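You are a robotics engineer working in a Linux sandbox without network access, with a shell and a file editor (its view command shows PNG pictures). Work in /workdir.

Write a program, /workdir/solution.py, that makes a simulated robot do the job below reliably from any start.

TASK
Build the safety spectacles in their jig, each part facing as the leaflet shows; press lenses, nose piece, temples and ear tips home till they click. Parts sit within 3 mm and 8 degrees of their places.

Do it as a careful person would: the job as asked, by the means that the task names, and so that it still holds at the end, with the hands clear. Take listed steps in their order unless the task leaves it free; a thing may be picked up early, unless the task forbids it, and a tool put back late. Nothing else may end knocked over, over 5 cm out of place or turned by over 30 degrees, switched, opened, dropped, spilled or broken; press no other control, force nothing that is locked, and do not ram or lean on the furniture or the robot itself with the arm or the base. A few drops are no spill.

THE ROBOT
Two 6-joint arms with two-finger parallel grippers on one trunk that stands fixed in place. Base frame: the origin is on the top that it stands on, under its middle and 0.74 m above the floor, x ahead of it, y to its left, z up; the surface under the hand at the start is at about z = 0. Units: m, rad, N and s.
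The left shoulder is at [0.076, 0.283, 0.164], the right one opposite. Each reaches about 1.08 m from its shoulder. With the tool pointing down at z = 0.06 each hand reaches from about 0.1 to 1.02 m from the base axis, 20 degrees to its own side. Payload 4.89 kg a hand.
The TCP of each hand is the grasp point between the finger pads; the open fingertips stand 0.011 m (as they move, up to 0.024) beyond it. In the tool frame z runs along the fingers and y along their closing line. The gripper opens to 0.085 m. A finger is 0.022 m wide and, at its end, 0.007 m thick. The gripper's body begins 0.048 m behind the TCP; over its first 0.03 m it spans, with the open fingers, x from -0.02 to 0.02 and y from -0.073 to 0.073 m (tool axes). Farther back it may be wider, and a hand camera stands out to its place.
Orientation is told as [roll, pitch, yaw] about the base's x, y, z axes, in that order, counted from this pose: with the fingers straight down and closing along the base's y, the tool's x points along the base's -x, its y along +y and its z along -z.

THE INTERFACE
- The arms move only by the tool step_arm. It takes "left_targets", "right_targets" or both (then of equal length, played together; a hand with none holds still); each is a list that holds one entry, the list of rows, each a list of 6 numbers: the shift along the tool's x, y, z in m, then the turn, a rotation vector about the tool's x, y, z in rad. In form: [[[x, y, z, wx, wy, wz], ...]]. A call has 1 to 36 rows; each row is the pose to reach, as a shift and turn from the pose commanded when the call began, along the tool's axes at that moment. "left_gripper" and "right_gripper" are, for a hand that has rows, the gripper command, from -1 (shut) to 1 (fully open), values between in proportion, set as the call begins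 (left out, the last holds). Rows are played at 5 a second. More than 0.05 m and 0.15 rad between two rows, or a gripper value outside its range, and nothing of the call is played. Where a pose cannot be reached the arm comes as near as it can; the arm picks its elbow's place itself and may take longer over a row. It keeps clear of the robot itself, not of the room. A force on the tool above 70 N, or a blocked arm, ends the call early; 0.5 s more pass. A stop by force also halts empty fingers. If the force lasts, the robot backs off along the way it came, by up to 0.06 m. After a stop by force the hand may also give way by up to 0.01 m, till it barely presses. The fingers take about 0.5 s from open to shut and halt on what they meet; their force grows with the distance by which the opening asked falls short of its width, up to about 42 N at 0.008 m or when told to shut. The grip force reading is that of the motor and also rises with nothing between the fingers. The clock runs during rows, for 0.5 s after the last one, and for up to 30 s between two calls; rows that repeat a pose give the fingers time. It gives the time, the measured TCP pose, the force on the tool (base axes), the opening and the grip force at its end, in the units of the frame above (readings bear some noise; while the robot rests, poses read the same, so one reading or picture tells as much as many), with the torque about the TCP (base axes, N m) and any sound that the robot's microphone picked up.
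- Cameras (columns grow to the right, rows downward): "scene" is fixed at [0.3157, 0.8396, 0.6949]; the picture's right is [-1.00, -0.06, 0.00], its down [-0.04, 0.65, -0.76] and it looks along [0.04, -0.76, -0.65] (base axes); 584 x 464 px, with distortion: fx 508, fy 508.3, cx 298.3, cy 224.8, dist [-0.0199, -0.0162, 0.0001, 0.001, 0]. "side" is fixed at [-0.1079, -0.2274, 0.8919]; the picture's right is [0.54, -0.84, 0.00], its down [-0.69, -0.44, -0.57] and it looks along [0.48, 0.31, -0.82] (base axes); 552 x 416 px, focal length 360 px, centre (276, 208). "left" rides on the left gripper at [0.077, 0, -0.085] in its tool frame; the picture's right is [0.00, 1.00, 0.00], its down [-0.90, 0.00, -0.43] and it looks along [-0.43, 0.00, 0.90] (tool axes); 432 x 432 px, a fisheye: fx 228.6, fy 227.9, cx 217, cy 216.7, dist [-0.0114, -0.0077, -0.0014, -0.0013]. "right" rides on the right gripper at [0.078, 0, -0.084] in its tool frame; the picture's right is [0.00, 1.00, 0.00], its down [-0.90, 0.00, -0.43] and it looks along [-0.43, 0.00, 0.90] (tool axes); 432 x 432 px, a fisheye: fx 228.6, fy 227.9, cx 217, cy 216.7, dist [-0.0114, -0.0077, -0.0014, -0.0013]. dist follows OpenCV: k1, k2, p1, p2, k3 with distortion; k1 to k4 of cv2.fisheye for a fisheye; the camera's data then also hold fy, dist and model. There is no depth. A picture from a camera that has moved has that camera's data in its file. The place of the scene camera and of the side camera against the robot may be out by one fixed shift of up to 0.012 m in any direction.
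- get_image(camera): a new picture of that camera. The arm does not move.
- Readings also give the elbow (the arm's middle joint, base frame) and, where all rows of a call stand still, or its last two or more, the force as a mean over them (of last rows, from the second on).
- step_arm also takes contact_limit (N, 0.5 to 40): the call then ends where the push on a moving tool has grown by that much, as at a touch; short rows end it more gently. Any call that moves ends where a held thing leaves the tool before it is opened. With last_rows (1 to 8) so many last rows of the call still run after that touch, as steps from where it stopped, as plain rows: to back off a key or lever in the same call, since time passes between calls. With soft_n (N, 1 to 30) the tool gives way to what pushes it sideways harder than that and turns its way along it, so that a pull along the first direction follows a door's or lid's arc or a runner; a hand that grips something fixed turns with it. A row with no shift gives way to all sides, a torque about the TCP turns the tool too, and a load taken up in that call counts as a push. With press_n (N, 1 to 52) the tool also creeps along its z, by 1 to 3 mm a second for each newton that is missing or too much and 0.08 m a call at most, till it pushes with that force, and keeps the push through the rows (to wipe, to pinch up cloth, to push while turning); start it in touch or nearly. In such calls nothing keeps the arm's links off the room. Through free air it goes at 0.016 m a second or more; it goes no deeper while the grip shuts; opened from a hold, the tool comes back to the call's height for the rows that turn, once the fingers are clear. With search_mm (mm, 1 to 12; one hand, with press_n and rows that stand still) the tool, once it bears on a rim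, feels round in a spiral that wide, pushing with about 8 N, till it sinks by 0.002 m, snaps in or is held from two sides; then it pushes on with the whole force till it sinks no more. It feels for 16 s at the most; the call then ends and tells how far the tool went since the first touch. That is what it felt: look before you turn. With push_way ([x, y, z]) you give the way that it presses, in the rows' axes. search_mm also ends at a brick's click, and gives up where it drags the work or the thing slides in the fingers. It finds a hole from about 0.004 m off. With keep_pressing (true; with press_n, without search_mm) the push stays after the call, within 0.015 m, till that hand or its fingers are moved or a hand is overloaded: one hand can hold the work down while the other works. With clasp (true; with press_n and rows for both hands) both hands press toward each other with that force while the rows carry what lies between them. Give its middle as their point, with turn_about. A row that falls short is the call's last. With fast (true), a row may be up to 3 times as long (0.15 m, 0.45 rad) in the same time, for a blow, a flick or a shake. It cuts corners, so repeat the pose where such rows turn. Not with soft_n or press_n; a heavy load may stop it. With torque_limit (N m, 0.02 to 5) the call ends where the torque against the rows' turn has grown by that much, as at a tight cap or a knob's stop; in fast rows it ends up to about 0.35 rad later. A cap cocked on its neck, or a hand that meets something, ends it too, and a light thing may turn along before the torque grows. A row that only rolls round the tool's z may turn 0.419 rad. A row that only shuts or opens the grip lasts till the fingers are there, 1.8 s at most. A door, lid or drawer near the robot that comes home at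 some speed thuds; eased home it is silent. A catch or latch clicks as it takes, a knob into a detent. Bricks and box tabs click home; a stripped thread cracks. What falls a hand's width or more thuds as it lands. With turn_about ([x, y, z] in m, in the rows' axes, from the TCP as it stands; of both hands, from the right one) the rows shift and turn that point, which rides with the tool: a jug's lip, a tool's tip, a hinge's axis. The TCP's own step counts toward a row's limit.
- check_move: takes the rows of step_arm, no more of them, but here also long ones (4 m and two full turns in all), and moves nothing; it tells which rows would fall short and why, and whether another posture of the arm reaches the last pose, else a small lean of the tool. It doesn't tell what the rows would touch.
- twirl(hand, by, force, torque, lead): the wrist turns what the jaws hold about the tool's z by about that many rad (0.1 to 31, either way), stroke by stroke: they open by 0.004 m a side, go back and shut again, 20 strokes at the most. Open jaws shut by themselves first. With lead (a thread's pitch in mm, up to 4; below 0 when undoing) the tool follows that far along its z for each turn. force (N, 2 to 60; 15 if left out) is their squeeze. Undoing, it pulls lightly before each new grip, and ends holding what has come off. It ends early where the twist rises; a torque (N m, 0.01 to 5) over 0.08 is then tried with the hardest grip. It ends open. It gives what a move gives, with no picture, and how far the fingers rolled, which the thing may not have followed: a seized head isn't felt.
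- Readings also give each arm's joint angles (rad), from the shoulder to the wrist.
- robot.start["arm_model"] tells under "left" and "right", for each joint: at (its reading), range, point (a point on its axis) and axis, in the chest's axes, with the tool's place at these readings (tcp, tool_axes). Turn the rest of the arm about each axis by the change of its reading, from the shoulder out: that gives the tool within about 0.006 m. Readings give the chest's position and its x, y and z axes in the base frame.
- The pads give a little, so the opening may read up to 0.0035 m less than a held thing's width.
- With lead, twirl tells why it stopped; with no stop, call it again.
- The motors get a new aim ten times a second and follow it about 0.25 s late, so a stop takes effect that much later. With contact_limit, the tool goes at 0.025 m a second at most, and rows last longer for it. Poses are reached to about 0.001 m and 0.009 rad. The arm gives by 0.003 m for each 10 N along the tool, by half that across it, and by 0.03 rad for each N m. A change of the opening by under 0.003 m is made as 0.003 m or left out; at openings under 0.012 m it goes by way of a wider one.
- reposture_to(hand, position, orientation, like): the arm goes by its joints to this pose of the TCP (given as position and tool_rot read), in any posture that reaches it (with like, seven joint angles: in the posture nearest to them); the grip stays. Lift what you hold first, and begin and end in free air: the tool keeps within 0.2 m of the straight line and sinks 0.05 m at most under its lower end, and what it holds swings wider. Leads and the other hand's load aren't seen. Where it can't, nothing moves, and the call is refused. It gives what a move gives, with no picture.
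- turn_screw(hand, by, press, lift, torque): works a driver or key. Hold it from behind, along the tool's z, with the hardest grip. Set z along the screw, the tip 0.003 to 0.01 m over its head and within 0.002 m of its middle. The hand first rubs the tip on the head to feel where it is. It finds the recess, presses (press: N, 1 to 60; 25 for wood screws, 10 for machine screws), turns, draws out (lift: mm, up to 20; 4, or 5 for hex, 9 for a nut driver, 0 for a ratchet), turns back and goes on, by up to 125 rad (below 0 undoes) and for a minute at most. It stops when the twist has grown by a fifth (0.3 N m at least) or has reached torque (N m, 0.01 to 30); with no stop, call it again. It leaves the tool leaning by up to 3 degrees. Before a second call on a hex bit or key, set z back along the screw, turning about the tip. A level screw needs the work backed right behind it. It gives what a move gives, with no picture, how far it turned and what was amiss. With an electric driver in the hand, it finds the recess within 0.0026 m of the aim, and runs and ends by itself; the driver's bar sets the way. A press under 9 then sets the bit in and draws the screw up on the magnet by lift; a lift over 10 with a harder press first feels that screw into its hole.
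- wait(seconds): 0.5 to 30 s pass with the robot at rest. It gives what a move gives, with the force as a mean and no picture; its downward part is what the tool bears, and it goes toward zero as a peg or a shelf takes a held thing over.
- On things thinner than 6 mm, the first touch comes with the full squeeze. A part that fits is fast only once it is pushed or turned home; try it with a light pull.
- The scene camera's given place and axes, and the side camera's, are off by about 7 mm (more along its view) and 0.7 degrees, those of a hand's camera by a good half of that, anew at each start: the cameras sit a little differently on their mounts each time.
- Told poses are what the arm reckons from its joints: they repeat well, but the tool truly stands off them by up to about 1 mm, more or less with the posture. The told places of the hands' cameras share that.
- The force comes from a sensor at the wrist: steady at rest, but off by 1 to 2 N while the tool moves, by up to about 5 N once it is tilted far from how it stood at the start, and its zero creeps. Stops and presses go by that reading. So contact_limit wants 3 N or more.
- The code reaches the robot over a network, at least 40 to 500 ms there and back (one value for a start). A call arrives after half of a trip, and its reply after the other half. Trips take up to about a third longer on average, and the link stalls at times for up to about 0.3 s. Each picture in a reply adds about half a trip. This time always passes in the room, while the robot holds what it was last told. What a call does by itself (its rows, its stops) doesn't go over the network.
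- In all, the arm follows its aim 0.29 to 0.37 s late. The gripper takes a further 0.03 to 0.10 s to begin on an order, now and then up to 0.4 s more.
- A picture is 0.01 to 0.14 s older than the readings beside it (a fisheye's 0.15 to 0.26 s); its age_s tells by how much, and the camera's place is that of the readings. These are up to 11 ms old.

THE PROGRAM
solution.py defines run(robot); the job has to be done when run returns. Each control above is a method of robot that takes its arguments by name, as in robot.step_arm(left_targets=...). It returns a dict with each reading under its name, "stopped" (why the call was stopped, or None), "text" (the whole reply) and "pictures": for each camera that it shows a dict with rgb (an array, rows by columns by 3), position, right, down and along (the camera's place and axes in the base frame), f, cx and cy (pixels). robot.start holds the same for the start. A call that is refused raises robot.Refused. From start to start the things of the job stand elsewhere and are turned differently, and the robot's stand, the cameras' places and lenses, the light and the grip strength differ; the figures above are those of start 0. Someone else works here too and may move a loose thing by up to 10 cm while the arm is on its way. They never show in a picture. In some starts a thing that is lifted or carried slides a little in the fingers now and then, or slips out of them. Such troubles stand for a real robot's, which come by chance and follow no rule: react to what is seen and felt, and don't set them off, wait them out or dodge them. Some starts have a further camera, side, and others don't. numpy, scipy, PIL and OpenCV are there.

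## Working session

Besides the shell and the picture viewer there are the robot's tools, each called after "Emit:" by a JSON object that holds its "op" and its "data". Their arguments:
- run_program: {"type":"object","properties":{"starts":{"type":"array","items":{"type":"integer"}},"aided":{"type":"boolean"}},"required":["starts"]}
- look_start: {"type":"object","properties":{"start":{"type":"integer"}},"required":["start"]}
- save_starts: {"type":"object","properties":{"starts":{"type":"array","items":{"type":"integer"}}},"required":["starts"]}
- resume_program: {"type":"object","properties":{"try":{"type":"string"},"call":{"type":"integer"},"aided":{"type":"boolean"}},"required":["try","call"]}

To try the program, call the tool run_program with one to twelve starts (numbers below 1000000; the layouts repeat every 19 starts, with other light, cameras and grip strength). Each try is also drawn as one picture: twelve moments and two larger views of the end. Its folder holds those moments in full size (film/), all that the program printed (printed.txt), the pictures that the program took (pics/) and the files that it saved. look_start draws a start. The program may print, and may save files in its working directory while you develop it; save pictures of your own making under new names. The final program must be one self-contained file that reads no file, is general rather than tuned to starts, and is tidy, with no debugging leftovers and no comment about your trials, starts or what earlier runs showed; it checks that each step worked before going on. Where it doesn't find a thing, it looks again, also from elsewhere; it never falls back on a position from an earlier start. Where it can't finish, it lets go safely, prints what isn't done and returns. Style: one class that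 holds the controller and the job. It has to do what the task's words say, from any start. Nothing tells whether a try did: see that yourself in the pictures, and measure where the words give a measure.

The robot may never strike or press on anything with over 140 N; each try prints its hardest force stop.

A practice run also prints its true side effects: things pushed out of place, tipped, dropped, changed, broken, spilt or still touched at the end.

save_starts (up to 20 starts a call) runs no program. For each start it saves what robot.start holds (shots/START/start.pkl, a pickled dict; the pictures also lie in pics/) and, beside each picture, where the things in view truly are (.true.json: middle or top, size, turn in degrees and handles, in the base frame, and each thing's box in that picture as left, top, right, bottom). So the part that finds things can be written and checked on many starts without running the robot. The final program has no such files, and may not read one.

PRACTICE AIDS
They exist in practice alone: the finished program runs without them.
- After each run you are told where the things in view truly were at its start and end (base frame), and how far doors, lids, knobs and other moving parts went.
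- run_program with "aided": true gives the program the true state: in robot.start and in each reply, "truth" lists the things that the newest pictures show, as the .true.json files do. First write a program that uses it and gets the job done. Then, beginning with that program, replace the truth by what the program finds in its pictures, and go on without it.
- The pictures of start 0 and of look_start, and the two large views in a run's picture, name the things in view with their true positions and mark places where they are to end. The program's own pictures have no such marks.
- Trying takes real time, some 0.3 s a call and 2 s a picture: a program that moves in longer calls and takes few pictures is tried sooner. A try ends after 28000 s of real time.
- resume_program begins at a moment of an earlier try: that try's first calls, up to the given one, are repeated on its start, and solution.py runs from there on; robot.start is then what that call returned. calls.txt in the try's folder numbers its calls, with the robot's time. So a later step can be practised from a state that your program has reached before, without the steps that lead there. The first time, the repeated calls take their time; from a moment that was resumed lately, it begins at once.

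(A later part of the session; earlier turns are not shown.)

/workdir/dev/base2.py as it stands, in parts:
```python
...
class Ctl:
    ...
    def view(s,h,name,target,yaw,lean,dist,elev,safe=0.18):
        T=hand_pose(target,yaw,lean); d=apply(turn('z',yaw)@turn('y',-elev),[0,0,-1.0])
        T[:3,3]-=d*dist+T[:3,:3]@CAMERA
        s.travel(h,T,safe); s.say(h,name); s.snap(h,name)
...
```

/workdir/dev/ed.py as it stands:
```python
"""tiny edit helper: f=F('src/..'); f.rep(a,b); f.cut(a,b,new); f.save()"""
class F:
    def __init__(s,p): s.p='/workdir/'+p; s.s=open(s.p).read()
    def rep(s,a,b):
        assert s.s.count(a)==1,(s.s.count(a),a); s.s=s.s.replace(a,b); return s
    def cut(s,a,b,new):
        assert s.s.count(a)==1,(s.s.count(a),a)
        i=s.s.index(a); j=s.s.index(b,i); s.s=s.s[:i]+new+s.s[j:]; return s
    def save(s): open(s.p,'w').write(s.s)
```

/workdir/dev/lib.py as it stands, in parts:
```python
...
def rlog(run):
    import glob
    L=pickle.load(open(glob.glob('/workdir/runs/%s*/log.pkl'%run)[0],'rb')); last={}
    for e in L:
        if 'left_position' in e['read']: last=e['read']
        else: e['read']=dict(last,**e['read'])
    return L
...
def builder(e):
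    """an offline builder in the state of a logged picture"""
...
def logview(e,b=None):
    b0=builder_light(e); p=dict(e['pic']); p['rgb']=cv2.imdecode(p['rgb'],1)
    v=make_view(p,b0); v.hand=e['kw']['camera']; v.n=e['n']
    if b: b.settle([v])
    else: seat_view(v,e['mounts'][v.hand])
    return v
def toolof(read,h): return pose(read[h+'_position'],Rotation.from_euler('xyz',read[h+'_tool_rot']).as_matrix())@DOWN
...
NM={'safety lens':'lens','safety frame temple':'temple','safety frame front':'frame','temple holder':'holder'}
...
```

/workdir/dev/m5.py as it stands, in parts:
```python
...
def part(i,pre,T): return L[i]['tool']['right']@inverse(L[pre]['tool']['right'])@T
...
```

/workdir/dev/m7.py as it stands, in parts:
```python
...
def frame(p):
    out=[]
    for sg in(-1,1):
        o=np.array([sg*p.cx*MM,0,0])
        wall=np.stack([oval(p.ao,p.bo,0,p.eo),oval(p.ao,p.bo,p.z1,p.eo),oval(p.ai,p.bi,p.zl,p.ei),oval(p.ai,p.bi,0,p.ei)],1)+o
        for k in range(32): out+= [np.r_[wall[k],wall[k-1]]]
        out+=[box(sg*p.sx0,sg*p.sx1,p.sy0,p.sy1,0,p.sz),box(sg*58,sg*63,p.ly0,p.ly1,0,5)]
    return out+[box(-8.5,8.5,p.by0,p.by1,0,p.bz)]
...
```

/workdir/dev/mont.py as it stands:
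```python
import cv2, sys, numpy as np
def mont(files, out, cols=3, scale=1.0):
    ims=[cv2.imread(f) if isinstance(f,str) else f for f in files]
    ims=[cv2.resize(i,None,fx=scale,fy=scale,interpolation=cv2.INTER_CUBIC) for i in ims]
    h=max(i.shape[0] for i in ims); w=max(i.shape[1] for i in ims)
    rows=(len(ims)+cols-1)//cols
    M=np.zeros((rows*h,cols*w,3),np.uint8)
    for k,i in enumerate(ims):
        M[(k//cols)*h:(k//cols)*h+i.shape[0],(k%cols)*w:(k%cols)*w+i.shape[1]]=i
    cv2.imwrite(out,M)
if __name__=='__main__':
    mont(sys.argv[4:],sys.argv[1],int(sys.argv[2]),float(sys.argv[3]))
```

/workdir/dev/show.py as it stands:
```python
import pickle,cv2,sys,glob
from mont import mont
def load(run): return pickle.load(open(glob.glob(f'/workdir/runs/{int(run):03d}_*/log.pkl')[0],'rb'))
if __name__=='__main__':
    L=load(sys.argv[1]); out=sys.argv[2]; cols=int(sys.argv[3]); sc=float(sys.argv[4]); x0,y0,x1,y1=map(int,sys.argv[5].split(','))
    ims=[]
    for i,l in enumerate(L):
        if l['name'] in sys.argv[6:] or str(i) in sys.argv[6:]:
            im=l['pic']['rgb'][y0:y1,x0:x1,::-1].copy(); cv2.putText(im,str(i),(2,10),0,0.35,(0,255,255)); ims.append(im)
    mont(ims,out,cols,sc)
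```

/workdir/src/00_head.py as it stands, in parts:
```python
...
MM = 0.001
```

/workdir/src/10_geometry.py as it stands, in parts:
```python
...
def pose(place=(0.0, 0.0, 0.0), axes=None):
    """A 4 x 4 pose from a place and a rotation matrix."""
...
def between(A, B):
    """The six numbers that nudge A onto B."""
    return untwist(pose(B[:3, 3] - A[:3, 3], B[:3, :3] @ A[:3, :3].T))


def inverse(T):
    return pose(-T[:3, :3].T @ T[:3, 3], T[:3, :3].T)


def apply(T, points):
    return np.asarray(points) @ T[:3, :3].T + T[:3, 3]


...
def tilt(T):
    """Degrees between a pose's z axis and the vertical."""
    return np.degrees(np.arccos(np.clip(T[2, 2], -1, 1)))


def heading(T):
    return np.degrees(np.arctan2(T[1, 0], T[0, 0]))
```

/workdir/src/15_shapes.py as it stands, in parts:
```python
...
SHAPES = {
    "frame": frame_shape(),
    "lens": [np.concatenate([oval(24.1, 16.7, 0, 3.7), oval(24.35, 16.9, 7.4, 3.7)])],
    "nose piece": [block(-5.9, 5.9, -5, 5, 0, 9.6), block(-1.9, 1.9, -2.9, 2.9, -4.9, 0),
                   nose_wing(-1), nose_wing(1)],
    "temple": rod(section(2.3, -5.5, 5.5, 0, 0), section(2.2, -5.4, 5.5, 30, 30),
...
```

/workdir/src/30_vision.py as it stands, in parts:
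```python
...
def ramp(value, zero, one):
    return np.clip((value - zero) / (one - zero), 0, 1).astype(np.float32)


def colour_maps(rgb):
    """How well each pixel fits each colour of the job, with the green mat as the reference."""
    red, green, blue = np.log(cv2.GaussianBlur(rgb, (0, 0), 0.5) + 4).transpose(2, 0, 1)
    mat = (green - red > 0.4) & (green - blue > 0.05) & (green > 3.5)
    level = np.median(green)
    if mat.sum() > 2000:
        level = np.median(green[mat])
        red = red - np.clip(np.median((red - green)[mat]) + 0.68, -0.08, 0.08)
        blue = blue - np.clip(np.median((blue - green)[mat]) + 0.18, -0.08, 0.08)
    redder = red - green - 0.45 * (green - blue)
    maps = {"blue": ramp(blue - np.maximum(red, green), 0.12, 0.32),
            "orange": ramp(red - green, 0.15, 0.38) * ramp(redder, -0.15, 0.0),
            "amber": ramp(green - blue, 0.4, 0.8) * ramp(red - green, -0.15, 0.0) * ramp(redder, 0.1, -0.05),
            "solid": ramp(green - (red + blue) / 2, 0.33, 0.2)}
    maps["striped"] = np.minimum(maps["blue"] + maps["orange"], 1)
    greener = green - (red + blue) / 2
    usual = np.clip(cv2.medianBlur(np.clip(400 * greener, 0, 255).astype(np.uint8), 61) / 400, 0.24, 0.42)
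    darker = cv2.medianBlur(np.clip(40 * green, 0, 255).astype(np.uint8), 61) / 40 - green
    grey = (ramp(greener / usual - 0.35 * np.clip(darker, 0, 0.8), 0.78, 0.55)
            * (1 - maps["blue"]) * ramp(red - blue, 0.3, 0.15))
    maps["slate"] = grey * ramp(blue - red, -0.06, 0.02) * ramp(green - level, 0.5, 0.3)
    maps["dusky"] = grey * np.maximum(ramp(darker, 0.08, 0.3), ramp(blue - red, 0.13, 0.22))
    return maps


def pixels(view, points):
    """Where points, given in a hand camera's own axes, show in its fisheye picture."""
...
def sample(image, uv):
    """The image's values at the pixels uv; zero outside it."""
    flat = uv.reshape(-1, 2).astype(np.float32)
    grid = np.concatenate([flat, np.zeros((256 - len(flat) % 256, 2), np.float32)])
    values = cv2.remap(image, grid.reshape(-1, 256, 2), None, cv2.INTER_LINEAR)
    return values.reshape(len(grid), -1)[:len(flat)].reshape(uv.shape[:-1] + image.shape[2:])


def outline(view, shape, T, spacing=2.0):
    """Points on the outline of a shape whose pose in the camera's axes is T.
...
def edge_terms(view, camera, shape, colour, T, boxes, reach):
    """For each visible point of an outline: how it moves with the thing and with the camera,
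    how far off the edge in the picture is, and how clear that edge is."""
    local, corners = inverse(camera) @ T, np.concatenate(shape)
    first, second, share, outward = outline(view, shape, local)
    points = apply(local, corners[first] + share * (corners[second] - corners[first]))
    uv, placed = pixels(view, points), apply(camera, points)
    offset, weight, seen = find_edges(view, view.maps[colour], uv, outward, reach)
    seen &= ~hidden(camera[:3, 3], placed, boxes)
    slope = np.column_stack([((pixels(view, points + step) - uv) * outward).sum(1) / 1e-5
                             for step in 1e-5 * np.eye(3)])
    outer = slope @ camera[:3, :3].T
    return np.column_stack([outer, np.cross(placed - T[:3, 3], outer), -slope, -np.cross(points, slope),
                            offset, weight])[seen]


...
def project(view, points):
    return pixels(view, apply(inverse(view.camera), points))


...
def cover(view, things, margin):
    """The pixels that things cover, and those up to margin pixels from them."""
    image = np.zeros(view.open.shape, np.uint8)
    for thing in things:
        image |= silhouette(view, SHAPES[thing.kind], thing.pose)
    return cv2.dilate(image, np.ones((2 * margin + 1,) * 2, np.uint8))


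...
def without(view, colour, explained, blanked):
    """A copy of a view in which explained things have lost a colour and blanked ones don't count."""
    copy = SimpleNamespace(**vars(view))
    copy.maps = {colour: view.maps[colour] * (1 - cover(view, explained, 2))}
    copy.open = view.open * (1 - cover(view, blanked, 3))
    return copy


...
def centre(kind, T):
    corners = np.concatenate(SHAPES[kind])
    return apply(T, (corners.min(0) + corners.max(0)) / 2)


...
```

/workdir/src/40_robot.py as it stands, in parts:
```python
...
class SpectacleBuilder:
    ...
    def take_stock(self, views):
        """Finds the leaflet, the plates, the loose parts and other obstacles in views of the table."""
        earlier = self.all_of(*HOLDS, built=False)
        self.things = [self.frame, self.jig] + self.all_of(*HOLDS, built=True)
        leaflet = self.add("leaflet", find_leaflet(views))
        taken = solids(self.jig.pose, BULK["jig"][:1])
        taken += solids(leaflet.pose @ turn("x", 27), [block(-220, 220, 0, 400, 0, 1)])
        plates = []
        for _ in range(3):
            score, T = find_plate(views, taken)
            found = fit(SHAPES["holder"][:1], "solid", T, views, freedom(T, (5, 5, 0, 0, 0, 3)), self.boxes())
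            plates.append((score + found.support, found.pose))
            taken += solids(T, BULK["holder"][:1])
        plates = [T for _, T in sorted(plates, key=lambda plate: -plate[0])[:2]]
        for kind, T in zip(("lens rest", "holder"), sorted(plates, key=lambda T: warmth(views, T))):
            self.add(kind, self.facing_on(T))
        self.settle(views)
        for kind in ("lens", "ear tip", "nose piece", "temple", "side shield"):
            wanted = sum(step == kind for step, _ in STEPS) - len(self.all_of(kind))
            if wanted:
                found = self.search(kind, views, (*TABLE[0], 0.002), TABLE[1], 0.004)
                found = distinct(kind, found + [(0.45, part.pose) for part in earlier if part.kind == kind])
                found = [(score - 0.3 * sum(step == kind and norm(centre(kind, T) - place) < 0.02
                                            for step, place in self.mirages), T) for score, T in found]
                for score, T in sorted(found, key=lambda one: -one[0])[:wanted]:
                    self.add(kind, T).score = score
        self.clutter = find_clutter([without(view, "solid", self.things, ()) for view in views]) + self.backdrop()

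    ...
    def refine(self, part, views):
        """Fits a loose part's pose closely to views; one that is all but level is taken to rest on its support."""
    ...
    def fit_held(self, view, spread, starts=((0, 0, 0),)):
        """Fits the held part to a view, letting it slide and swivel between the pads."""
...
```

```bash
cd /workdir/dev; cat sc.py; python sc.py 023_start0 108 116; python sc.py 023_start2 106 115; cat hv.py zv.py
```

```text
"""sc.py RUN a b [name]: calls a..b"""
from lib import *
L=rlog(sys.argv[1])
for e in L[int(sys.argv[2])-1:int(sys.argv[3])]:
    r=e['read']; kw=e['kw']
    if 'pic' in e: print(e['n'],'pic',kw['camera'],e['where'][-3:]); continue
    h='left' if 'left_targets' in kw else 'right'; rows=kw.get(h+'_targets',[[]])[0]
    tr=[(np.round(np.array(t['centre'])*1000).astype(int).tolist(),t['yaw'],t['tilt']) for t in r.get('truth') or [] if len(sys.argv)>4 and sys.argv[4] in t['name']]
    print(e['n'],'%.0fs'%r['time'],h[0],len(rows),{k:v for k,v in kw.items() if k in('contact_limit','press_n','soft_n')} or '',np.round(np.array(r[h+'_position'])*1000,1).tolist(),'F',r[h+'_contact_force'],'w %.1f'%(r[h+'_width']*1000),(r['stopped'] or '')[:40],'SNAP' if 'snap' in r['text'] else '',tr or '')
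108 234s l 3  [300.9, 183.6, 60.1] F [-1.8, 2.7, 21.6] w 0.0   
109 236s l 3  [300.5, 183.6, 59.5] F [-1.5, 1.8, 9.9] w 0.0  SNAP 
110 238s l 3  [300.0, 183.8, 66.8] F [-0.3, 1.5, -0.7] w 0.0   
111 240s l 7  [300.0, 183.9, 107.2] F [-0.7, 1.3, -0.8] w 0.0   
112 242s l 3  [300.0, 183.9, 107.1] F [-0.6, 1.4, -0.8] w 84.8   
113 242s l 6  [300.0, 183.9, 107.1] F [-0.6, 1.4, -0.8] w 84.8   
114 246s l 8  [369.1, 364.9, 71.0] F [0.7, 1.4, -0.2] w 84.8   
115 246s l 16  [369.1, 364.9, 71.0] F [0.7, 1.4, -0.2] w 84.8   
116 250s l 18  [470.0, 396.3, 430.0] F [-0.3, 1.8, -0.4] w 84.8   
106 216s l 19 {'contact_limit': 4} [250.3, 84.2, 56.6] F [-0.1, -0.9, 1.1] w 33.9 stopped in row 10 (left hand): the force  
107 217s l 3  [250.3, 84.2, 56.6] F [0.1, -0.5, 0.4] w 40.3   
108 219s l 4  [250.2, 84.3, 71.4] F [0.3, -0.4, -0.3] w 40.3   
109 220s l 3  [250.2, 84.3, 71.4] F [0.7, -0.4, -0.2] w 0.0   
110 222s l 3  [249.9, 85.1, 70.4] F [0.6, -0.9, 0.2] w 0.0   
111 225s l 17 {'contact_limit': 4} [249.3, 85.0, 61.1] F [0.4, -0.9, 1.1] w 0.0 stopped in row 13 (left hand): the force  
112 226s l 4  [250.1, 84.5, 60.4] F [-5.7, 4.7, 23.3] w 0.0   
113 228s l 3  [249.7, 84.6, 60.0] F [-0.2, 0.8, 3.3] w 0.0 stopped in row 3 (left hand): the force  SNAP 
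114 229s l 1  [249.6, 84.7, 60.1] F [0.1, 0.0, 0.3] w 0.0   
115 231s l 7  [249.2, 85.0, 100.2] F [-0.1, -0.1, -0.7] w 0.0   
"""hv.py RUN n...: held views, zoomed, with the fits redone"""
from lib import *
L=rlog(sys.argv[1]); ims=[]
for n in map(int,sys.argv[2:]):
    e=[x for x in L if 'pic' in x and x['n']<=n][-1]; b=builder(e); v=logview(e,b); sc=3.2
    F=b.fit_frame([v]); print(n,'frame',P3(b.frame.pose),'->',P3(F)); b.place_frame(F)
    f=b.fit_held([v],(0.5,0.4)); print('  held',P3(b.held.part.pose),'->',P3(f.pose),[(t['centre']) for t in e['read']['truth'] if NM.get(t['name'],t['name']) in(b.held.part.kind,'frame')])
    im=cv2.resize(np.clip(v.rgb[:,:,::-1],0,255).astype(np.uint8),None,fx=sc,fy=sc,interpolation=cv2.INTER_CUBIC)
    for k,T,c in (('frame',F,(0,255,255)),(b.held.part.kind,f.pose,(255,0,255))):
        T=inverse(v.camera)@T; i,j,s,_=outline(v,SHAPES[k],T,3); C=np.concatenate(SHAPES[k])
        for p in pixels(v,apply(T,C[i]+s*(C[j]-C[i]))): cv2.circle(im,tuple(np.rint((p+.5)*sc-.5).astype(int)),1,c,-1)
    ims.append(im[int(150*sc):int(370*sc),int(130*sc):int(300*sc)])
mont(ims,'../v/a.png',min(3,len(ims)))
"""zv.py kind half(mm) RUN:n ...: zoomed crops round the believed part nearest to the picture's middle"""
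from lib import *
import os
kind=sys.argv[1]; half=float(sys.argv[2])*MM; ims=[]; Ls={}; S=int(os.environ.get('S',380))
for a in sys.argv[3:]:
    run,n=a.split(':'); L=Ls.get(run) or Ls.setdefault(run,rlog(run)); e=[x for x in L if 'pic' in x and x['n']<=int(n)][-1]; v=logview(e)
    c=[t for t in e['things'] if t['kind']==kind]; t=min(c,key=lambda t:norm(project(v,centre(kind,t['pose']))-v.centre-[0,30]) + 300*norm(centre(kind,t['pose'])-v.camera[:3,3]))
    q=apply(inverse(v.camera),centre(kind,t['pose'])); u=pixels(v,q); r=int(228*half/norm(q)); sc=S/(2*r)
    im=cv2.resize(cv2.getRectSubPix(v.rgb[:,:,::-1].copy(),(2*r,2*r),tuple(u)),(S,S),interpolation=cv2.INTER_CUBIC); im=np.clip(im,0,255).astype(np.uint8)
    if not os.environ.get('RAW'):
        T=inverse(v.camera)@t['pose']; i,j,s,_=outline(v,SHAPES[kind],T,3); C=np.concatenate(SHAPES[kind])
        for p in pixels(v,apply(T,C[i]+s*(C[j]-C[i]))): cv2.circle(im,tuple(np.rint((p-u)*sc+S/2-.5).astype(int)),1,(255,0,255),-1)
    cv2.putText(im,'%s %d %s'%(run[-6:],e['n'],v.hand[0]),(4,14),0,.45,(255,255,255)); ims.append(im)
mont(ims,'../v/a.png',min(len(ims),1600//S))
```

```bash
cd /workdir/dev; python - <<'EOF'
from lib import *
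for run,ns in (('023_start0',(106,107,108,109,110)),('023_start2',(111,112,113,114)),('023_start1',(111,112,113,114))):
    L=rlog(run)
    for n in ns:
        e=L[n-1]; r=e['read']; kw=e['kw']; h='left'
        print(run,n,r['time'],np.round(np.array(kw[h+'_targets'][0])[:,2]*1000,1).tolist(),r[h+'_position'],r[h+'_contact_force'],[l for l in r['text'].split('\n') if not l.startswith(('left_','right_','chest','time','left joints','right joints'))])
EOF
```

```text
023_start0 106 231.0 [1.0, 2.0, 3.0, 4.0, 5.0, 6.0, 7.0, 8.0, 9.0, 10.0, 11.0, 12.0, 13.0, 14.0, 15.0, 16.0, 16.0] [0.2999, 0.1837, 0.0611] [-0.7, 1.2, 0.5] ["stopped in row 12 (left hand): the force on the tool changed by as much as was asked; the commanded pose now lies on the row's line, as far along as the tool got"]
023_start0 107 232.7 [2.0, 4.0, 6.0, 6.0] [0.3007, 0.1838, 0.0603] [0.9, 1.1, 11.1] []
023_start0 108 234.2 [1.5, 3.0, 3.0] [0.3009, 0.1836, 0.0601] [-1.8, 2.7, 21.6] []
023_start0 109 236.2 [1.5, 3.0, 3.0] [0.3005, 0.1836, 0.0595] [-1.5, 1.8, 9.9] ['heard: snap']
023_start0 110 237.7 [-3.5, -6.9, -10.4] [0.3, 0.1838, 0.0668] [-0.3, 1.5, -0.7] []
023_start2 111 225.0 [1.0, 2.0, 3.0, 4.0, 5.0, 6.0, 7.0, 8.0, 9.0, 10.0, 10.9, 11.9, 12.9, 13.9, 14.9, 15.9, 15.9] [0.2493, 0.085, 0.0611] [0.4, -0.9, 1.1] ["stopped in row 13 (left hand): the force on the tool changed by as much as was asked; the commanded pose now lies on the row's line, as far along as the tool got"]
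023_start2 112 226.5 [2.0, 4.0, 6.0, 6.0] [0.2501, 0.0845, 0.0604] [-5.7, 4.7, 23.3] []
023_start2 113 227.7 [1.5, 3.0, 3.0] [0.2497, 0.0846, 0.06] [-0.2, 0.8, 3.3] ['heard: snap', 'stops so far: 1, the hardest at 70 N', 'stopped in row 3 (left hand): the force on the tool passed its limit at 70 N (the readings are from after the stop); the commanded pose is now the measured one']
023_start2 114 228.6 [-0.0] [0.2496, 0.0847, 0.0601] [0.1, 0.0, 0.3] ['stops so far: 1, the hardest at 70 N']
023_start1 111 247.4 [2.0, 4.0, 6.0, 6.0] [0.2998, -0.0146, 0.0597] [-1.5, 1.8, 14.9] []
023_start1 112 248.9 [1.5, 3.0, 3.0] [0.2998, -0.0145, 0.0596] [-2.4, -0.3, 20.3] []
023_start1 113 250.4 [1.5, 3.0, 3.0] [0.2996, -0.0145, 0.0592] [-4.3, 1.2, 27.5] ['heard: snap']
023_start1 114 251.9 [-3.5, -7.0, -10.5] [0.2993, -0.014, 0.0594] [0.2, 0.5, 0.3] []
```

```bash
cd /workdir/dev; cat > d3.py <<'EOF'
from lib import *
ims=[]; kind='lens'; S=230
for a in sys.argv[1:]:
    run,n=a.split(':'); L=rlog(run); e=[x for x in L if 'pic' in x and x['n']<=int(n)][-1]; v=logview(e)
    c=[t for t in e['things'] if t['kind']==kind]; t=min(c,key=lambda t:norm(centre(kind,t['pose'])-toolof(e['read'],v.hand)[:3,3]))
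    q=apply(inverse(v.camera),centre(kind,t['pose'])); u=pixels(v,q); r=int(228*.032/norm(q)); sc=S/(2*r)
    g=lambda im:np.clip(cv2.resize(cv2.getRectSubPix(im.astype(np.float32).copy(),(2*r,2*r),tuple(u)),(S,S),interpolation=cv2.INTER_CUBIC),0,255).astype(np.uint8)
    im=g(v.rgb[:,:,::-1]); m=g(np.dstack([v.maps['amber']*255]*3))
    T=inverse(v.camera)@t['pose']; i,j,s,_=outline(v,SHAPES[kind],T,3); C=np.concatenate(SHAPES[kind])
    for p in pixels(v,apply(T,C[i]+s*(C[j]-C[i]))): cv2.circle(m,tuple(np.rint((p-u)*sc+S/2-.5).astype(int)),1,(255,0,255),-1)
    ims.append(np.vstack([im,m]))
    P=project(v,apply(t['pose'],np.array([[sx*24.2,0,z] for sx in(-1,1) for z in (3.5,)]+[[0,0,7.4]])*MM)); near=P[np.argmin(P[:2,1])]
    print(a,'wall',np.round(sample(v.rgb,near[None]))[0],'top',np.round(sample(v.rgb,P[2:]))[0],'bg',np.round(sample(v.rgb,near[None]-[0,8]))[0])
mont(ims,'../v/a.png',7)
EOF
python d3.py 023_start0:86 023_start9:117 023_start7:87 023_start7:199 023_start1:90 023_start1:141 023_start2:91 023_start2:140 023_start3:94 023_start3:134 023_start0:78 023_start2:83 023_start3:126 023_start7:79
```

```text
023_start0:86 wall [190. 140.  84.] top [193. 135.   9.] bg [191. 178. 164.]
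023_start9:117 wall [221. 171.  63.] top [218. 169.  13.] bg [203. 198. 185.]
023_start7:87 wall [187. 133.  89.] top [191. 131.   7.] bg [184. 165. 157.]
023_start7:199 wall [193. 172. 164.] top [196. 132.   7.] bg [199. 179. 169.]
023_start1:90 wall [135.  95.  53.] top [155. 109.  21.] bg [132. 123. 113.]
023_start1:141 wall [122.  83.  47.] top [138.  95.   5.] bg [111. 102.  92.]
023_start2:91 wall [145.  93.  56.] top [184. 133.   8.] bg [174. 172. 162.]
023_start2:140 wall [169. 123.  67.] top [183. 131.   4.] bg [168. 166. 158.]
023_start3:94 wall [174. 133.  71.] top [182. 140.   3.] bg [178. 178. 166.]
023_start3:134 wall [168. 141.  90.] top [166. 134.  28.] bg [159. 167. 160.]
023_start0:78 wall [140.  95.  47.] top [188. 130.   7.] bg [120. 115. 116.]
023_start2:83 wall [112.  81.  41.] top [174. 123.   7.] bg [105. 108. 112.]
023_start3:126 wall [121.  97.  58.] top [175. 134.  11.] bg [108. 118. 122.]
023_start7:79 wall [143.  95.  50.] top [187. 124.   9.] bg [115. 107. 111.]
```

View /workdir/v/a.png

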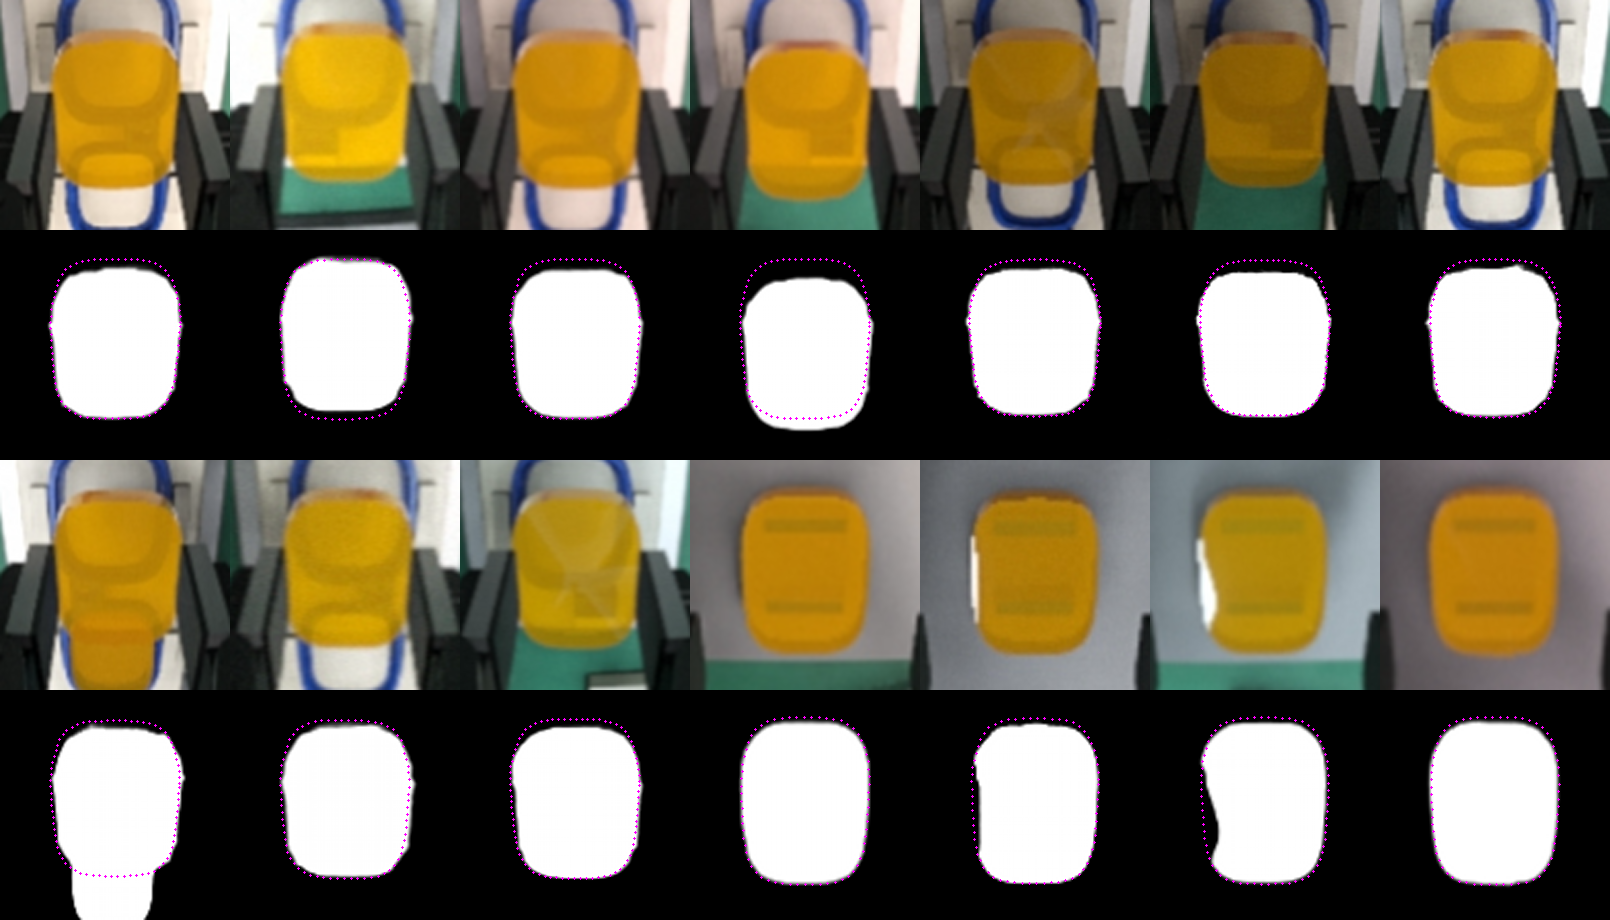

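```bash
cd /workdir/dev; python - <<'EOF'
from ed import F
f=F('src/30_vision.py')
f.rep('''    maps["striped"] =''','''    maps["deep amber"] = maps["amber"] * ramp(green - blue, 0.6, 1.6)
    maps["striped"] =''')
f.rep('''    local, corners = inverse(camera) @ T, np.concatenate(shape)
''','''    local = inverse(camera) @ T
    facing = local[:3, 2] @ local[:3, 3] / norm(local[:3, 3])
    if colour == "amber" and abs(facing) > 0.75:
        # Seen at a glancing angle, the wall of a lens is pale: only its nearer face shows.
        shape, colour = [np.split(shape[0], 2)[int(facing < 0)]], "deep amber"
    corners = np.concatenate(shape)
''').save()
EOF
cat > d4.py <<'EOF'
"""refit lenses: examine + held"""
from lib import *
kind=sys.argv[1]
def err(T,e):
    c=[x for x in e['read']['truth'] if NM.get(x['name'],x['name'])==kind and 'centre' in x]; m=centre(kind,T)-T[:3,2]*(.003 if kind=='temple' else 0); x=min(c,key=lambda x:norm(x['centre']-m))
    return '%s y%d t%d'%(np.round((m-x['centre'])*1000,1).tolist(),round((heading(T)-x['yaw']+90)%180-90),round(tilt(T)-x['tilt']))
for run in sys.argv[2:]:
    L=rlog(run); P=[e for e in L if 'pic' in e]
    for k,e in enumerate(P):
        if 'line_up' in e['where'] and e['held']['kind']==kind:
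            p=P[k-1]; b=builder(p); part=b.things[e['held']['index']]; ex=[]
            for q in P[k-2::-1]:
                if 'examine' not in q['where'] or q['kw']!=p['kw']: break
                ex.append(q)
            vs=[logview(q,b) for q in ex]; old=err(part.pose,p); P0=part.pose; b.refine(part,vs); a=err(part.pose,p); P1=part.pose; b.refine(part,vs+[logview(p,b)]); c=err(part.pose,p)
            print(run[-6:],e['n'],'old',old,'| new',a,'| +last',c,'d',np.round((part.pose-P1)[:3,3]*1000,1))
            b=builder(e); v=logview(e,b); T0=b.held.part.pose; print('      prior',err(T0,e),end='')
            for nm,sp,st in (('steady',(.5,.4),((0,0,0),)),('slid',(3,5),list(itertools.product((0,-4,4),(0,4),(0,-7,7))))):
                f=b.fit_held(v,sp,st); print(' |',nm,'%.2f n%d'%(f.support,f.count),err(f.pose,e),np.round(between(T0,f.pose)[:3]*1000,1),end='')
            print()
EOF
python d4.py lens 023_start{0,1,2,3,7,9}
```

```text
start0 86 old [0.5, -0.9, -0.2] y0 t0 | new [0.4, -1.0, -0.3] y0 t0 | +last [0.4, -0.9, -0.3] y0 t0 d [ 0.   0.1 -0. ]
      prior [0.5, -0.3, -0.4] y0 t0Traceback (most recent call last):
  File "/workdir/dev/d4.py", line 19, in <module>
    f=b.fit_held(v,sp,st); print(' |',nm,'%.2f n%d'%(f.support,f.count),err(f.pose,e),np.round(between(T0,f.pose)[:3]*1000,1),end='')
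  File "/workdir/src/40_robot.py", line 547, in fit_held
    results.append(fit(SHAPES[kind], COLOURS[kind], T, views, ways, self.screens(plan.part), (6, 4, 2, 2)))
                   ~~~^^^^^^^^^^^^^^^^^^^^^^^^^^^^^^^^^^^^^^^^^^^^^^^^^^^^^^^^^^^^^^^^^^^^^^^^^^^^^^^^^^^^
  File "/workdir/src/30_vision.py", line 173, in fit
    terms = np.concatenate([edge_terms(view, view.camera @ mount, shape, colour, T, boxes, reach)
                            ~~~~~~~~~~^^^^^^^^^^^^^^^^^^^^^^^^^^^^^^^^^^^^^^^^^^^^^^^^^^^^^^^^^^^
  File "/workdir/src/30_vision.py", line 154, in edge_terms
    offset, weight, seen = find_edges(view, view.maps[colour], uv, outward, reach)
                                            ~~~~~~~~~^^^^^^^^
KeyError: 'deep amber'
```

```bash
cd /workdir/dev; python - <<'EOF'
from ed import F
f=F('src/30_vision.py')
f.rep('''copy.maps = {colour: view.maps[colour] * (1 - cover(view, explained, 2))}''','''copy.maps = view.maps | {colour: view.maps[colour] * (1 - cover(view, explained, 2))}''').save()
EOF
python d4.py lens 023_start{0,1,2,3,7,9}
```

```text
start0 86 old [0.5, -0.9, -0.2] y0 t0 | new [0.4, -1.0, -0.3] y0 t0 | +last [0.4, -0.9, -0.3] y0 t0 d [ 0.   0.1 -0. ]
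      prior [0.5, -0.3, -0.4] y0 t0 | steady 0.83 n114 [0.6, -0.6, -0.7] y0 t0 [ 0.2 -0.3 -0.3] | slid 0.93 n114 [0.6, -2.3, -3.1] y0 t2 [ 0.2 -2.1 -2.7]
start1 90 old [-1.3, 1.3, -0.7] y0 t0 | new [-1.3, 1.3, -0.7] y0 t0 | +last [-1.3, 1.3, -0.7] y0 t0 d [ 0.  0. -0.]
      prior [-0.1, 0.2, -0.1] y0 t0 | steady 0.85 n122 [-0.3, 0.4, -0.4] y0 t0 [-0.3  0.2 -0.4] | slid 0.94 n121 [-0.4, -1.1, -2.4] y0 t2 [-0.3 -1.4 -2.3]
start1 141 old [-0.5, 1.2, -0.6] y0 t0 | new [-0.5, 1.2, -0.6] y0 t0 | +last [-0.5, 1.3, -0.7] y0 t0 d [ 0.   0.1 -0. ]
      prior [-0.3, 0.3, -0.1] y0 t0 | steady 0.88 n121 [-0.6, 0.1, -0.0] y0 t0 [-0.3 -0.3  0.1] | slid 0.94 n120 [-0.6, -1.1, -1.6] y0 t2 [-0.3 -1.6 -1.5]
start2 91 old [-0.8, -0.1, -0.5] y0 t0 | new [-0.8, -0.0, -0.6] y0 t0 | +last [-0.8, -0.1, -0.6] y0 t0 d [ 0.  -0.1  0. ]
      prior [0.1, -1.3, -1.0] y0 t0 | steady 0.92 n101 [-0.6, -1.1, -1.3] y0 t0 [-0.7  0.2 -0.3] | slid 0.97 n101 [-0.6, -2.0, -2.6] y0 t2 [-0.7 -0.9 -1.6]
start2 140 old [-0.2, -1.0, -0.4] y0 t0 | new [-0.4, -0.8, -0.5] y1 t0 | +last [-0.4, -0.9, -0.6] y1 t0 d [-0.  -0.1 -0. ]
      prior [0.2, -0.9, -0.1] y0 t0 | steady 0.93 n69 [-0.7, -1.1, -0.5] y0 t0 [-0.9 -0.2 -0.5] | slid 0.97 n70 [-0.7, -0.2, -2.0] y0 t1 [-0.9  0.8 -1.9]
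start3 94 old [1.2, 0.2, -0.3] y0 t0 | new [1.2, 0.2, -0.4] y0 t0 | +last [1.1, 0.2, -0.4] y0 t0 d [-0.   0.1 -0.1]
      prior [0.1, -0.7, -0.0] y0 t0 | steady 0.97 n90 [1.1, -0.4, -0.4] y0 t0 [ 1.   0.2 -0.4] | slid 0.99 n90 [1.0, -1.4, -1.8] y0 t1 [ 0.9 -0.8 -1.8]
start3 134 old [-0.5, -1.6, -0.3] y-1 t0 | new [-0.8, -1.6, -0.5] y-1 t0 | +last [-0.8, -1.5, -0.6] y-1 t0 d [-0.1  0.  -0.1]
      prior [-0.6, -0.8, 0.5] y0 t-1 | steady 0.85 n121 [-0.2, -0.9, 0.0] y0 t-1 [ 0.4 -0.2 -0.5] | slid 0.94 n120 [-0.0, -2.4, -2.1] y0 t1 [ 0.6 -1.8 -2.7]
start7 87 old [0.9, -0.5, -0.4] y0 t0 | new [0.9, -0.4, -0.6] y1 t0 | +last [0.8, -0.3, -0.6] y1 t0 d [-0.  0. -0.]
      prior [-0.6, -0.5, 0.0] y0 t-1 | steady 0.92 n114 [-0.1, -1.1, -0.6] y0 t-1 [ 0.5 -0.5 -0.6] | slid 0.98 n113 [-0.0, -2.2, -2.2] y0 t0 [ 0.6 -1.7 -2.2]
start7 199 old [0.4, -0.4, -0.5] y0 t0 | new [0.5, -0.4, -0.6] y0 t0 | +last [0.4, -0.3, -0.6] y0 t0 d [-0.1  0.1 -0. ]
      prior [0.1, 3.8, -0.3] y0 t-3 | steady 0.76 n102 [0.8, 1.5, 1.1] y0 t-3 [ 0.7 -2.3  1.3] | slid 0.98 n101 [0.8, -1.0, -2.1] y0 t2 [ 0.7 -5.1 -1.8]
start9 117 old [0.2, -1.1, -0.5] y0 t0 | new [0.1, -0.8, -1.1] y-1 t0 | +last [0.2, -0.9, -1.3] y-1 t0 d [ 0.1 -0.1 -0.2]
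      prior [0.2, 1.4, 0.4] y0 t-2 | steady 0.96 n106 [0.1, 0.2, -1.3] y0 t-2 [-0.2 -1.3 -1.7] | slid 0.98 n105 [0.0, 0.8, -2.5] y0 t-1 [-0.2 -0.7 -2.9]
```

```bash
cd /workdir/dev; python - <<'EOF'
from ed import F
f=F('src/30_vision.py')
f.rep('''[np.split(shape[0], 2)[int(facing < 0)]]''','''[np.split(shape[0], 2)[int(facing < 0)] * (0.983, 0.976, 1)]''').save()
EOF
python d4.py lens 023_start{0,2,7} | grep prior; cat > d5.py <<'EOF'
from lib import *
ims=[]; kind='side shield'; S=200
for a in sys.argv[1:]:
  run,n0,n1=a.split(':'); L=rlog(run)
  for e in [x for x in L if 'pic' in x and int(n0)<=x['n']<=int(n1)]:
    b=builder(e); v=logview(e,b)
    c=[t for t in e['things'] if t['kind']==kind]; t=min(c,key=lambda t:norm(centre(kind,t['pose'])-b.frame.pose[:3,3]))
    q=apply(inverse(v.camera),centre(kind,t['pose'])); u=pixels(v,q); r=int(228*.035/norm(q)); sc=S/(2*r)
    g=lambda im:np.clip(cv2.resize(cv2.getRectSubPix(im.astype(np.float32).copy(),(2*r,2*r),tuple(u)),(S,S),interpolation=cv2.INTER_CUBIC),0,255).astype(np.uint8)
    im=g(v.rgb[:,:,::-1]); m=g(np.dstack([v.maps['smoke']*255]*3))
    T=inverse(v.camera)@t['pose']; i,j,s,_=outline(v,SHAPES[kind],T,3); C=np.concatenate(SHAPES[kind])
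    for p in pixels(v,apply(T,C[i]+s*(C[j]-C[i]))): cv2.circle(m,tuple(np.rint((p-u)*sc+S/2-.5).astype(int)),1,(255,0,255),-1)
    cv2.putText(im,'%s %d'%(run[-1],e['n']),(2,14),0,.5,(0,255,255)); ims.append(np.vstack([im,m]))
mont(ims,'../v/a.png',8)
EOF
python d5.py 023_start1:331:350 023_start2:321:339 023_start3:326:345 023_start3:380:398 023_start2:408:426
```

```text
      prior [0.5, -0.3, -0.4] y0 t0 | steady 0.92 n113 [0.6, -0.1, -0.1] y0 t1 [0.2 0.2 0.4] | slid 0.93 n114 [0.6, -0.5, -0.6] y0 t2 [ 0.1 -0.2 -0.2]
      prior [0.1, -1.3, -1.0] y0 t0 | steady 0.93 n115 [-0.5, -0.6, -0.8] y0 t1 [-0.6  0.6  0.2] | slid 0.95 n115 [-0.5, -1.0, -1.3] y0 t2 [-0.6  0.1 -0.3]
      prior [0.2, -0.9, -0.1] y0 t0 | steady 0.93 n85 [-0.5, -1.6, -0.4] y0 t0 [-0.7 -0.7 -0.4] | slid 0.95 n85 [-0.5, -1.1, -0.2] y0 t3 [-0.7 -0.  -0.2]
      prior [-0.6, -0.5, 0.0] y0 t-1 | steady 0.98 n113 [-0.1, -0.5, 0.2] y0 t-1 [0.5 0.  0.2] | slid 0.98 n113 [-0.0, -0.5, 0.3] y0 t0 [0.5 0.  0.2]
      prior [0.1, 3.8, -0.3] y0 t-3 | steady 0.73 n112 [0.7, 1.9, 1.1] y0 t-2 [ 0.6 -2.   1.4] | slid 0.98 n113 [0.7, 0.5, -0.1] y0 t2 [ 0.6 -3.6  0.2]
```

View /workdir/v/a.png

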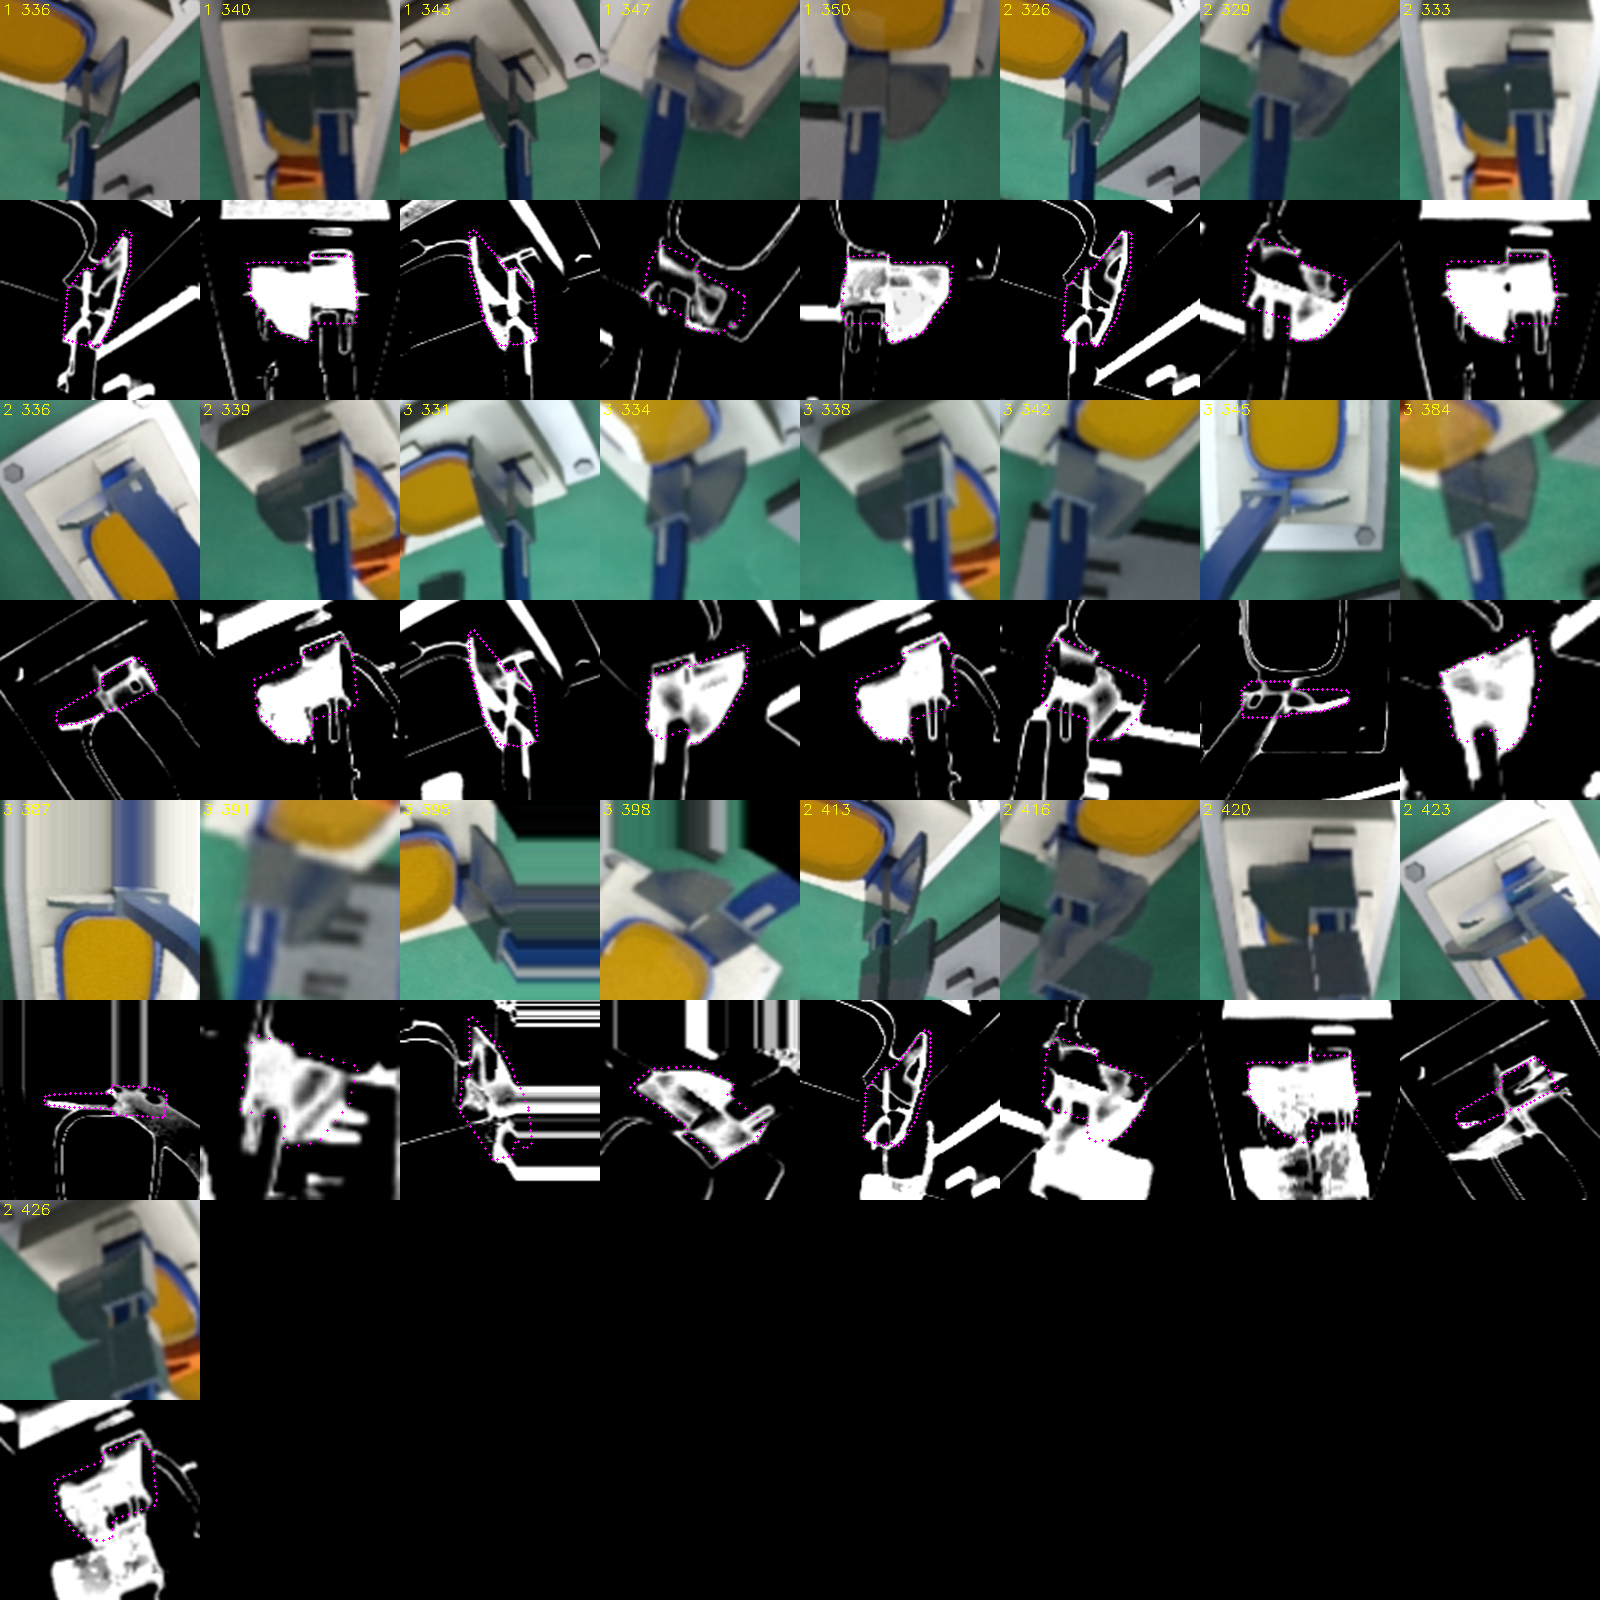

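```bash
cd /workdir/dev; sed -i 's/b.fit_held(\[v\],(0.5,0.4))/b.fit_held(v,(0.5,0.4))/; s/ims.append(im\[int(150\*sc):int(370\*sc),int(130\*sc):int(300\*sc)\])/ims.append(im[int(150*sc):int(400*sc),int(120*sc):int(310*sc)])/; s/sc=3.2/sc=2.6/' hv.py; python hv.py 023_start3 184 234 274 319 372
```

```text
184 frame ([299.9, -0.7, 25.9], np.float64(-90.4), np.float64(0.0)) -> ([299.9, -1.2, 25.6], np.float64(-90.3), np.float64(0.0))
  held ([308.4, -0.9, 65.2], np.float64(-90.5), np.float64(0.5)) -> ([308.3, -1.8, 64.9], np.float64(-90.5), np.float64(0.5)) [[0.301, -0.001, 0.067], [0.3, 0.0, 0.03]]
234 frame ([299.9, -1.2, 25.6], np.float64(-90.3), np.float64(0.0)) -> ([301.0, -0.3, 25.8], np.float64(-90.2), np.float64(0.0))
  held ([307.8, 65.8, 69.0], np.float64(-89.8), np.float64(0.3)) -> ([307.8, 65.4, 69.0], np.float64(-89.8), np.float64(0.3)) [[0.307, 0.065, 0.124], [0.418, -0.157, 0.066], [0.3, 0.0, 0.03]]
274 frame ([301.5, 0.0, 26.1], np.float64(-90.0), np.float64(0.1)) -> ([301.4, 0.1, 25.8], np.float64(-90.1), np.float64(0.1))
  held ([310.1, -67.0, 68.1], np.float64(-90.2), np.float64(0.1)) -> ([310.1, -67.5, 68.1], np.float64(-90.2), np.float64(0.1)) [[0.309, 0.067, 0.088], [0.309, -0.067, 0.123], [0.3, 0.0, 0.03]]
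319 frame ([301.7, 0.3, 26.2], np.float64(-89.9), np.float64(0.1)) -> ([299.5, -1.0, 25.4], np.float64(-90.1), np.float64(0.1))
  held ([311.3, 66.9, 177.1], np.float64(-90.0), np.float64(0.3)) -> ([311.3, 66.0, 177.0], np.float64(-89.9), np.float64(0.2)) [[0.3, 0.067, 0.195], [0.396, -0.042, 0.017], [0.3, 0.0, 0.03]]
372 frame ([299.5, -1.1, 25.5], np.float64(-90.1), np.float64(0.1)) -> ([300.5, -0.5, 26.0], np.float64(-89.7), np.float64(0.0))
  held ([308.8, -66.5, 176.2], np.float64(-90.4), np.float64(0.2)) -> ([309.0, -67.1, 176.3], np.float64(-90.4), np.float64(0.2)) [[0.297, 0.067, 0.051], [0.298, -0.067, 0.194], [0.3, 0.0, 0.03]]
```

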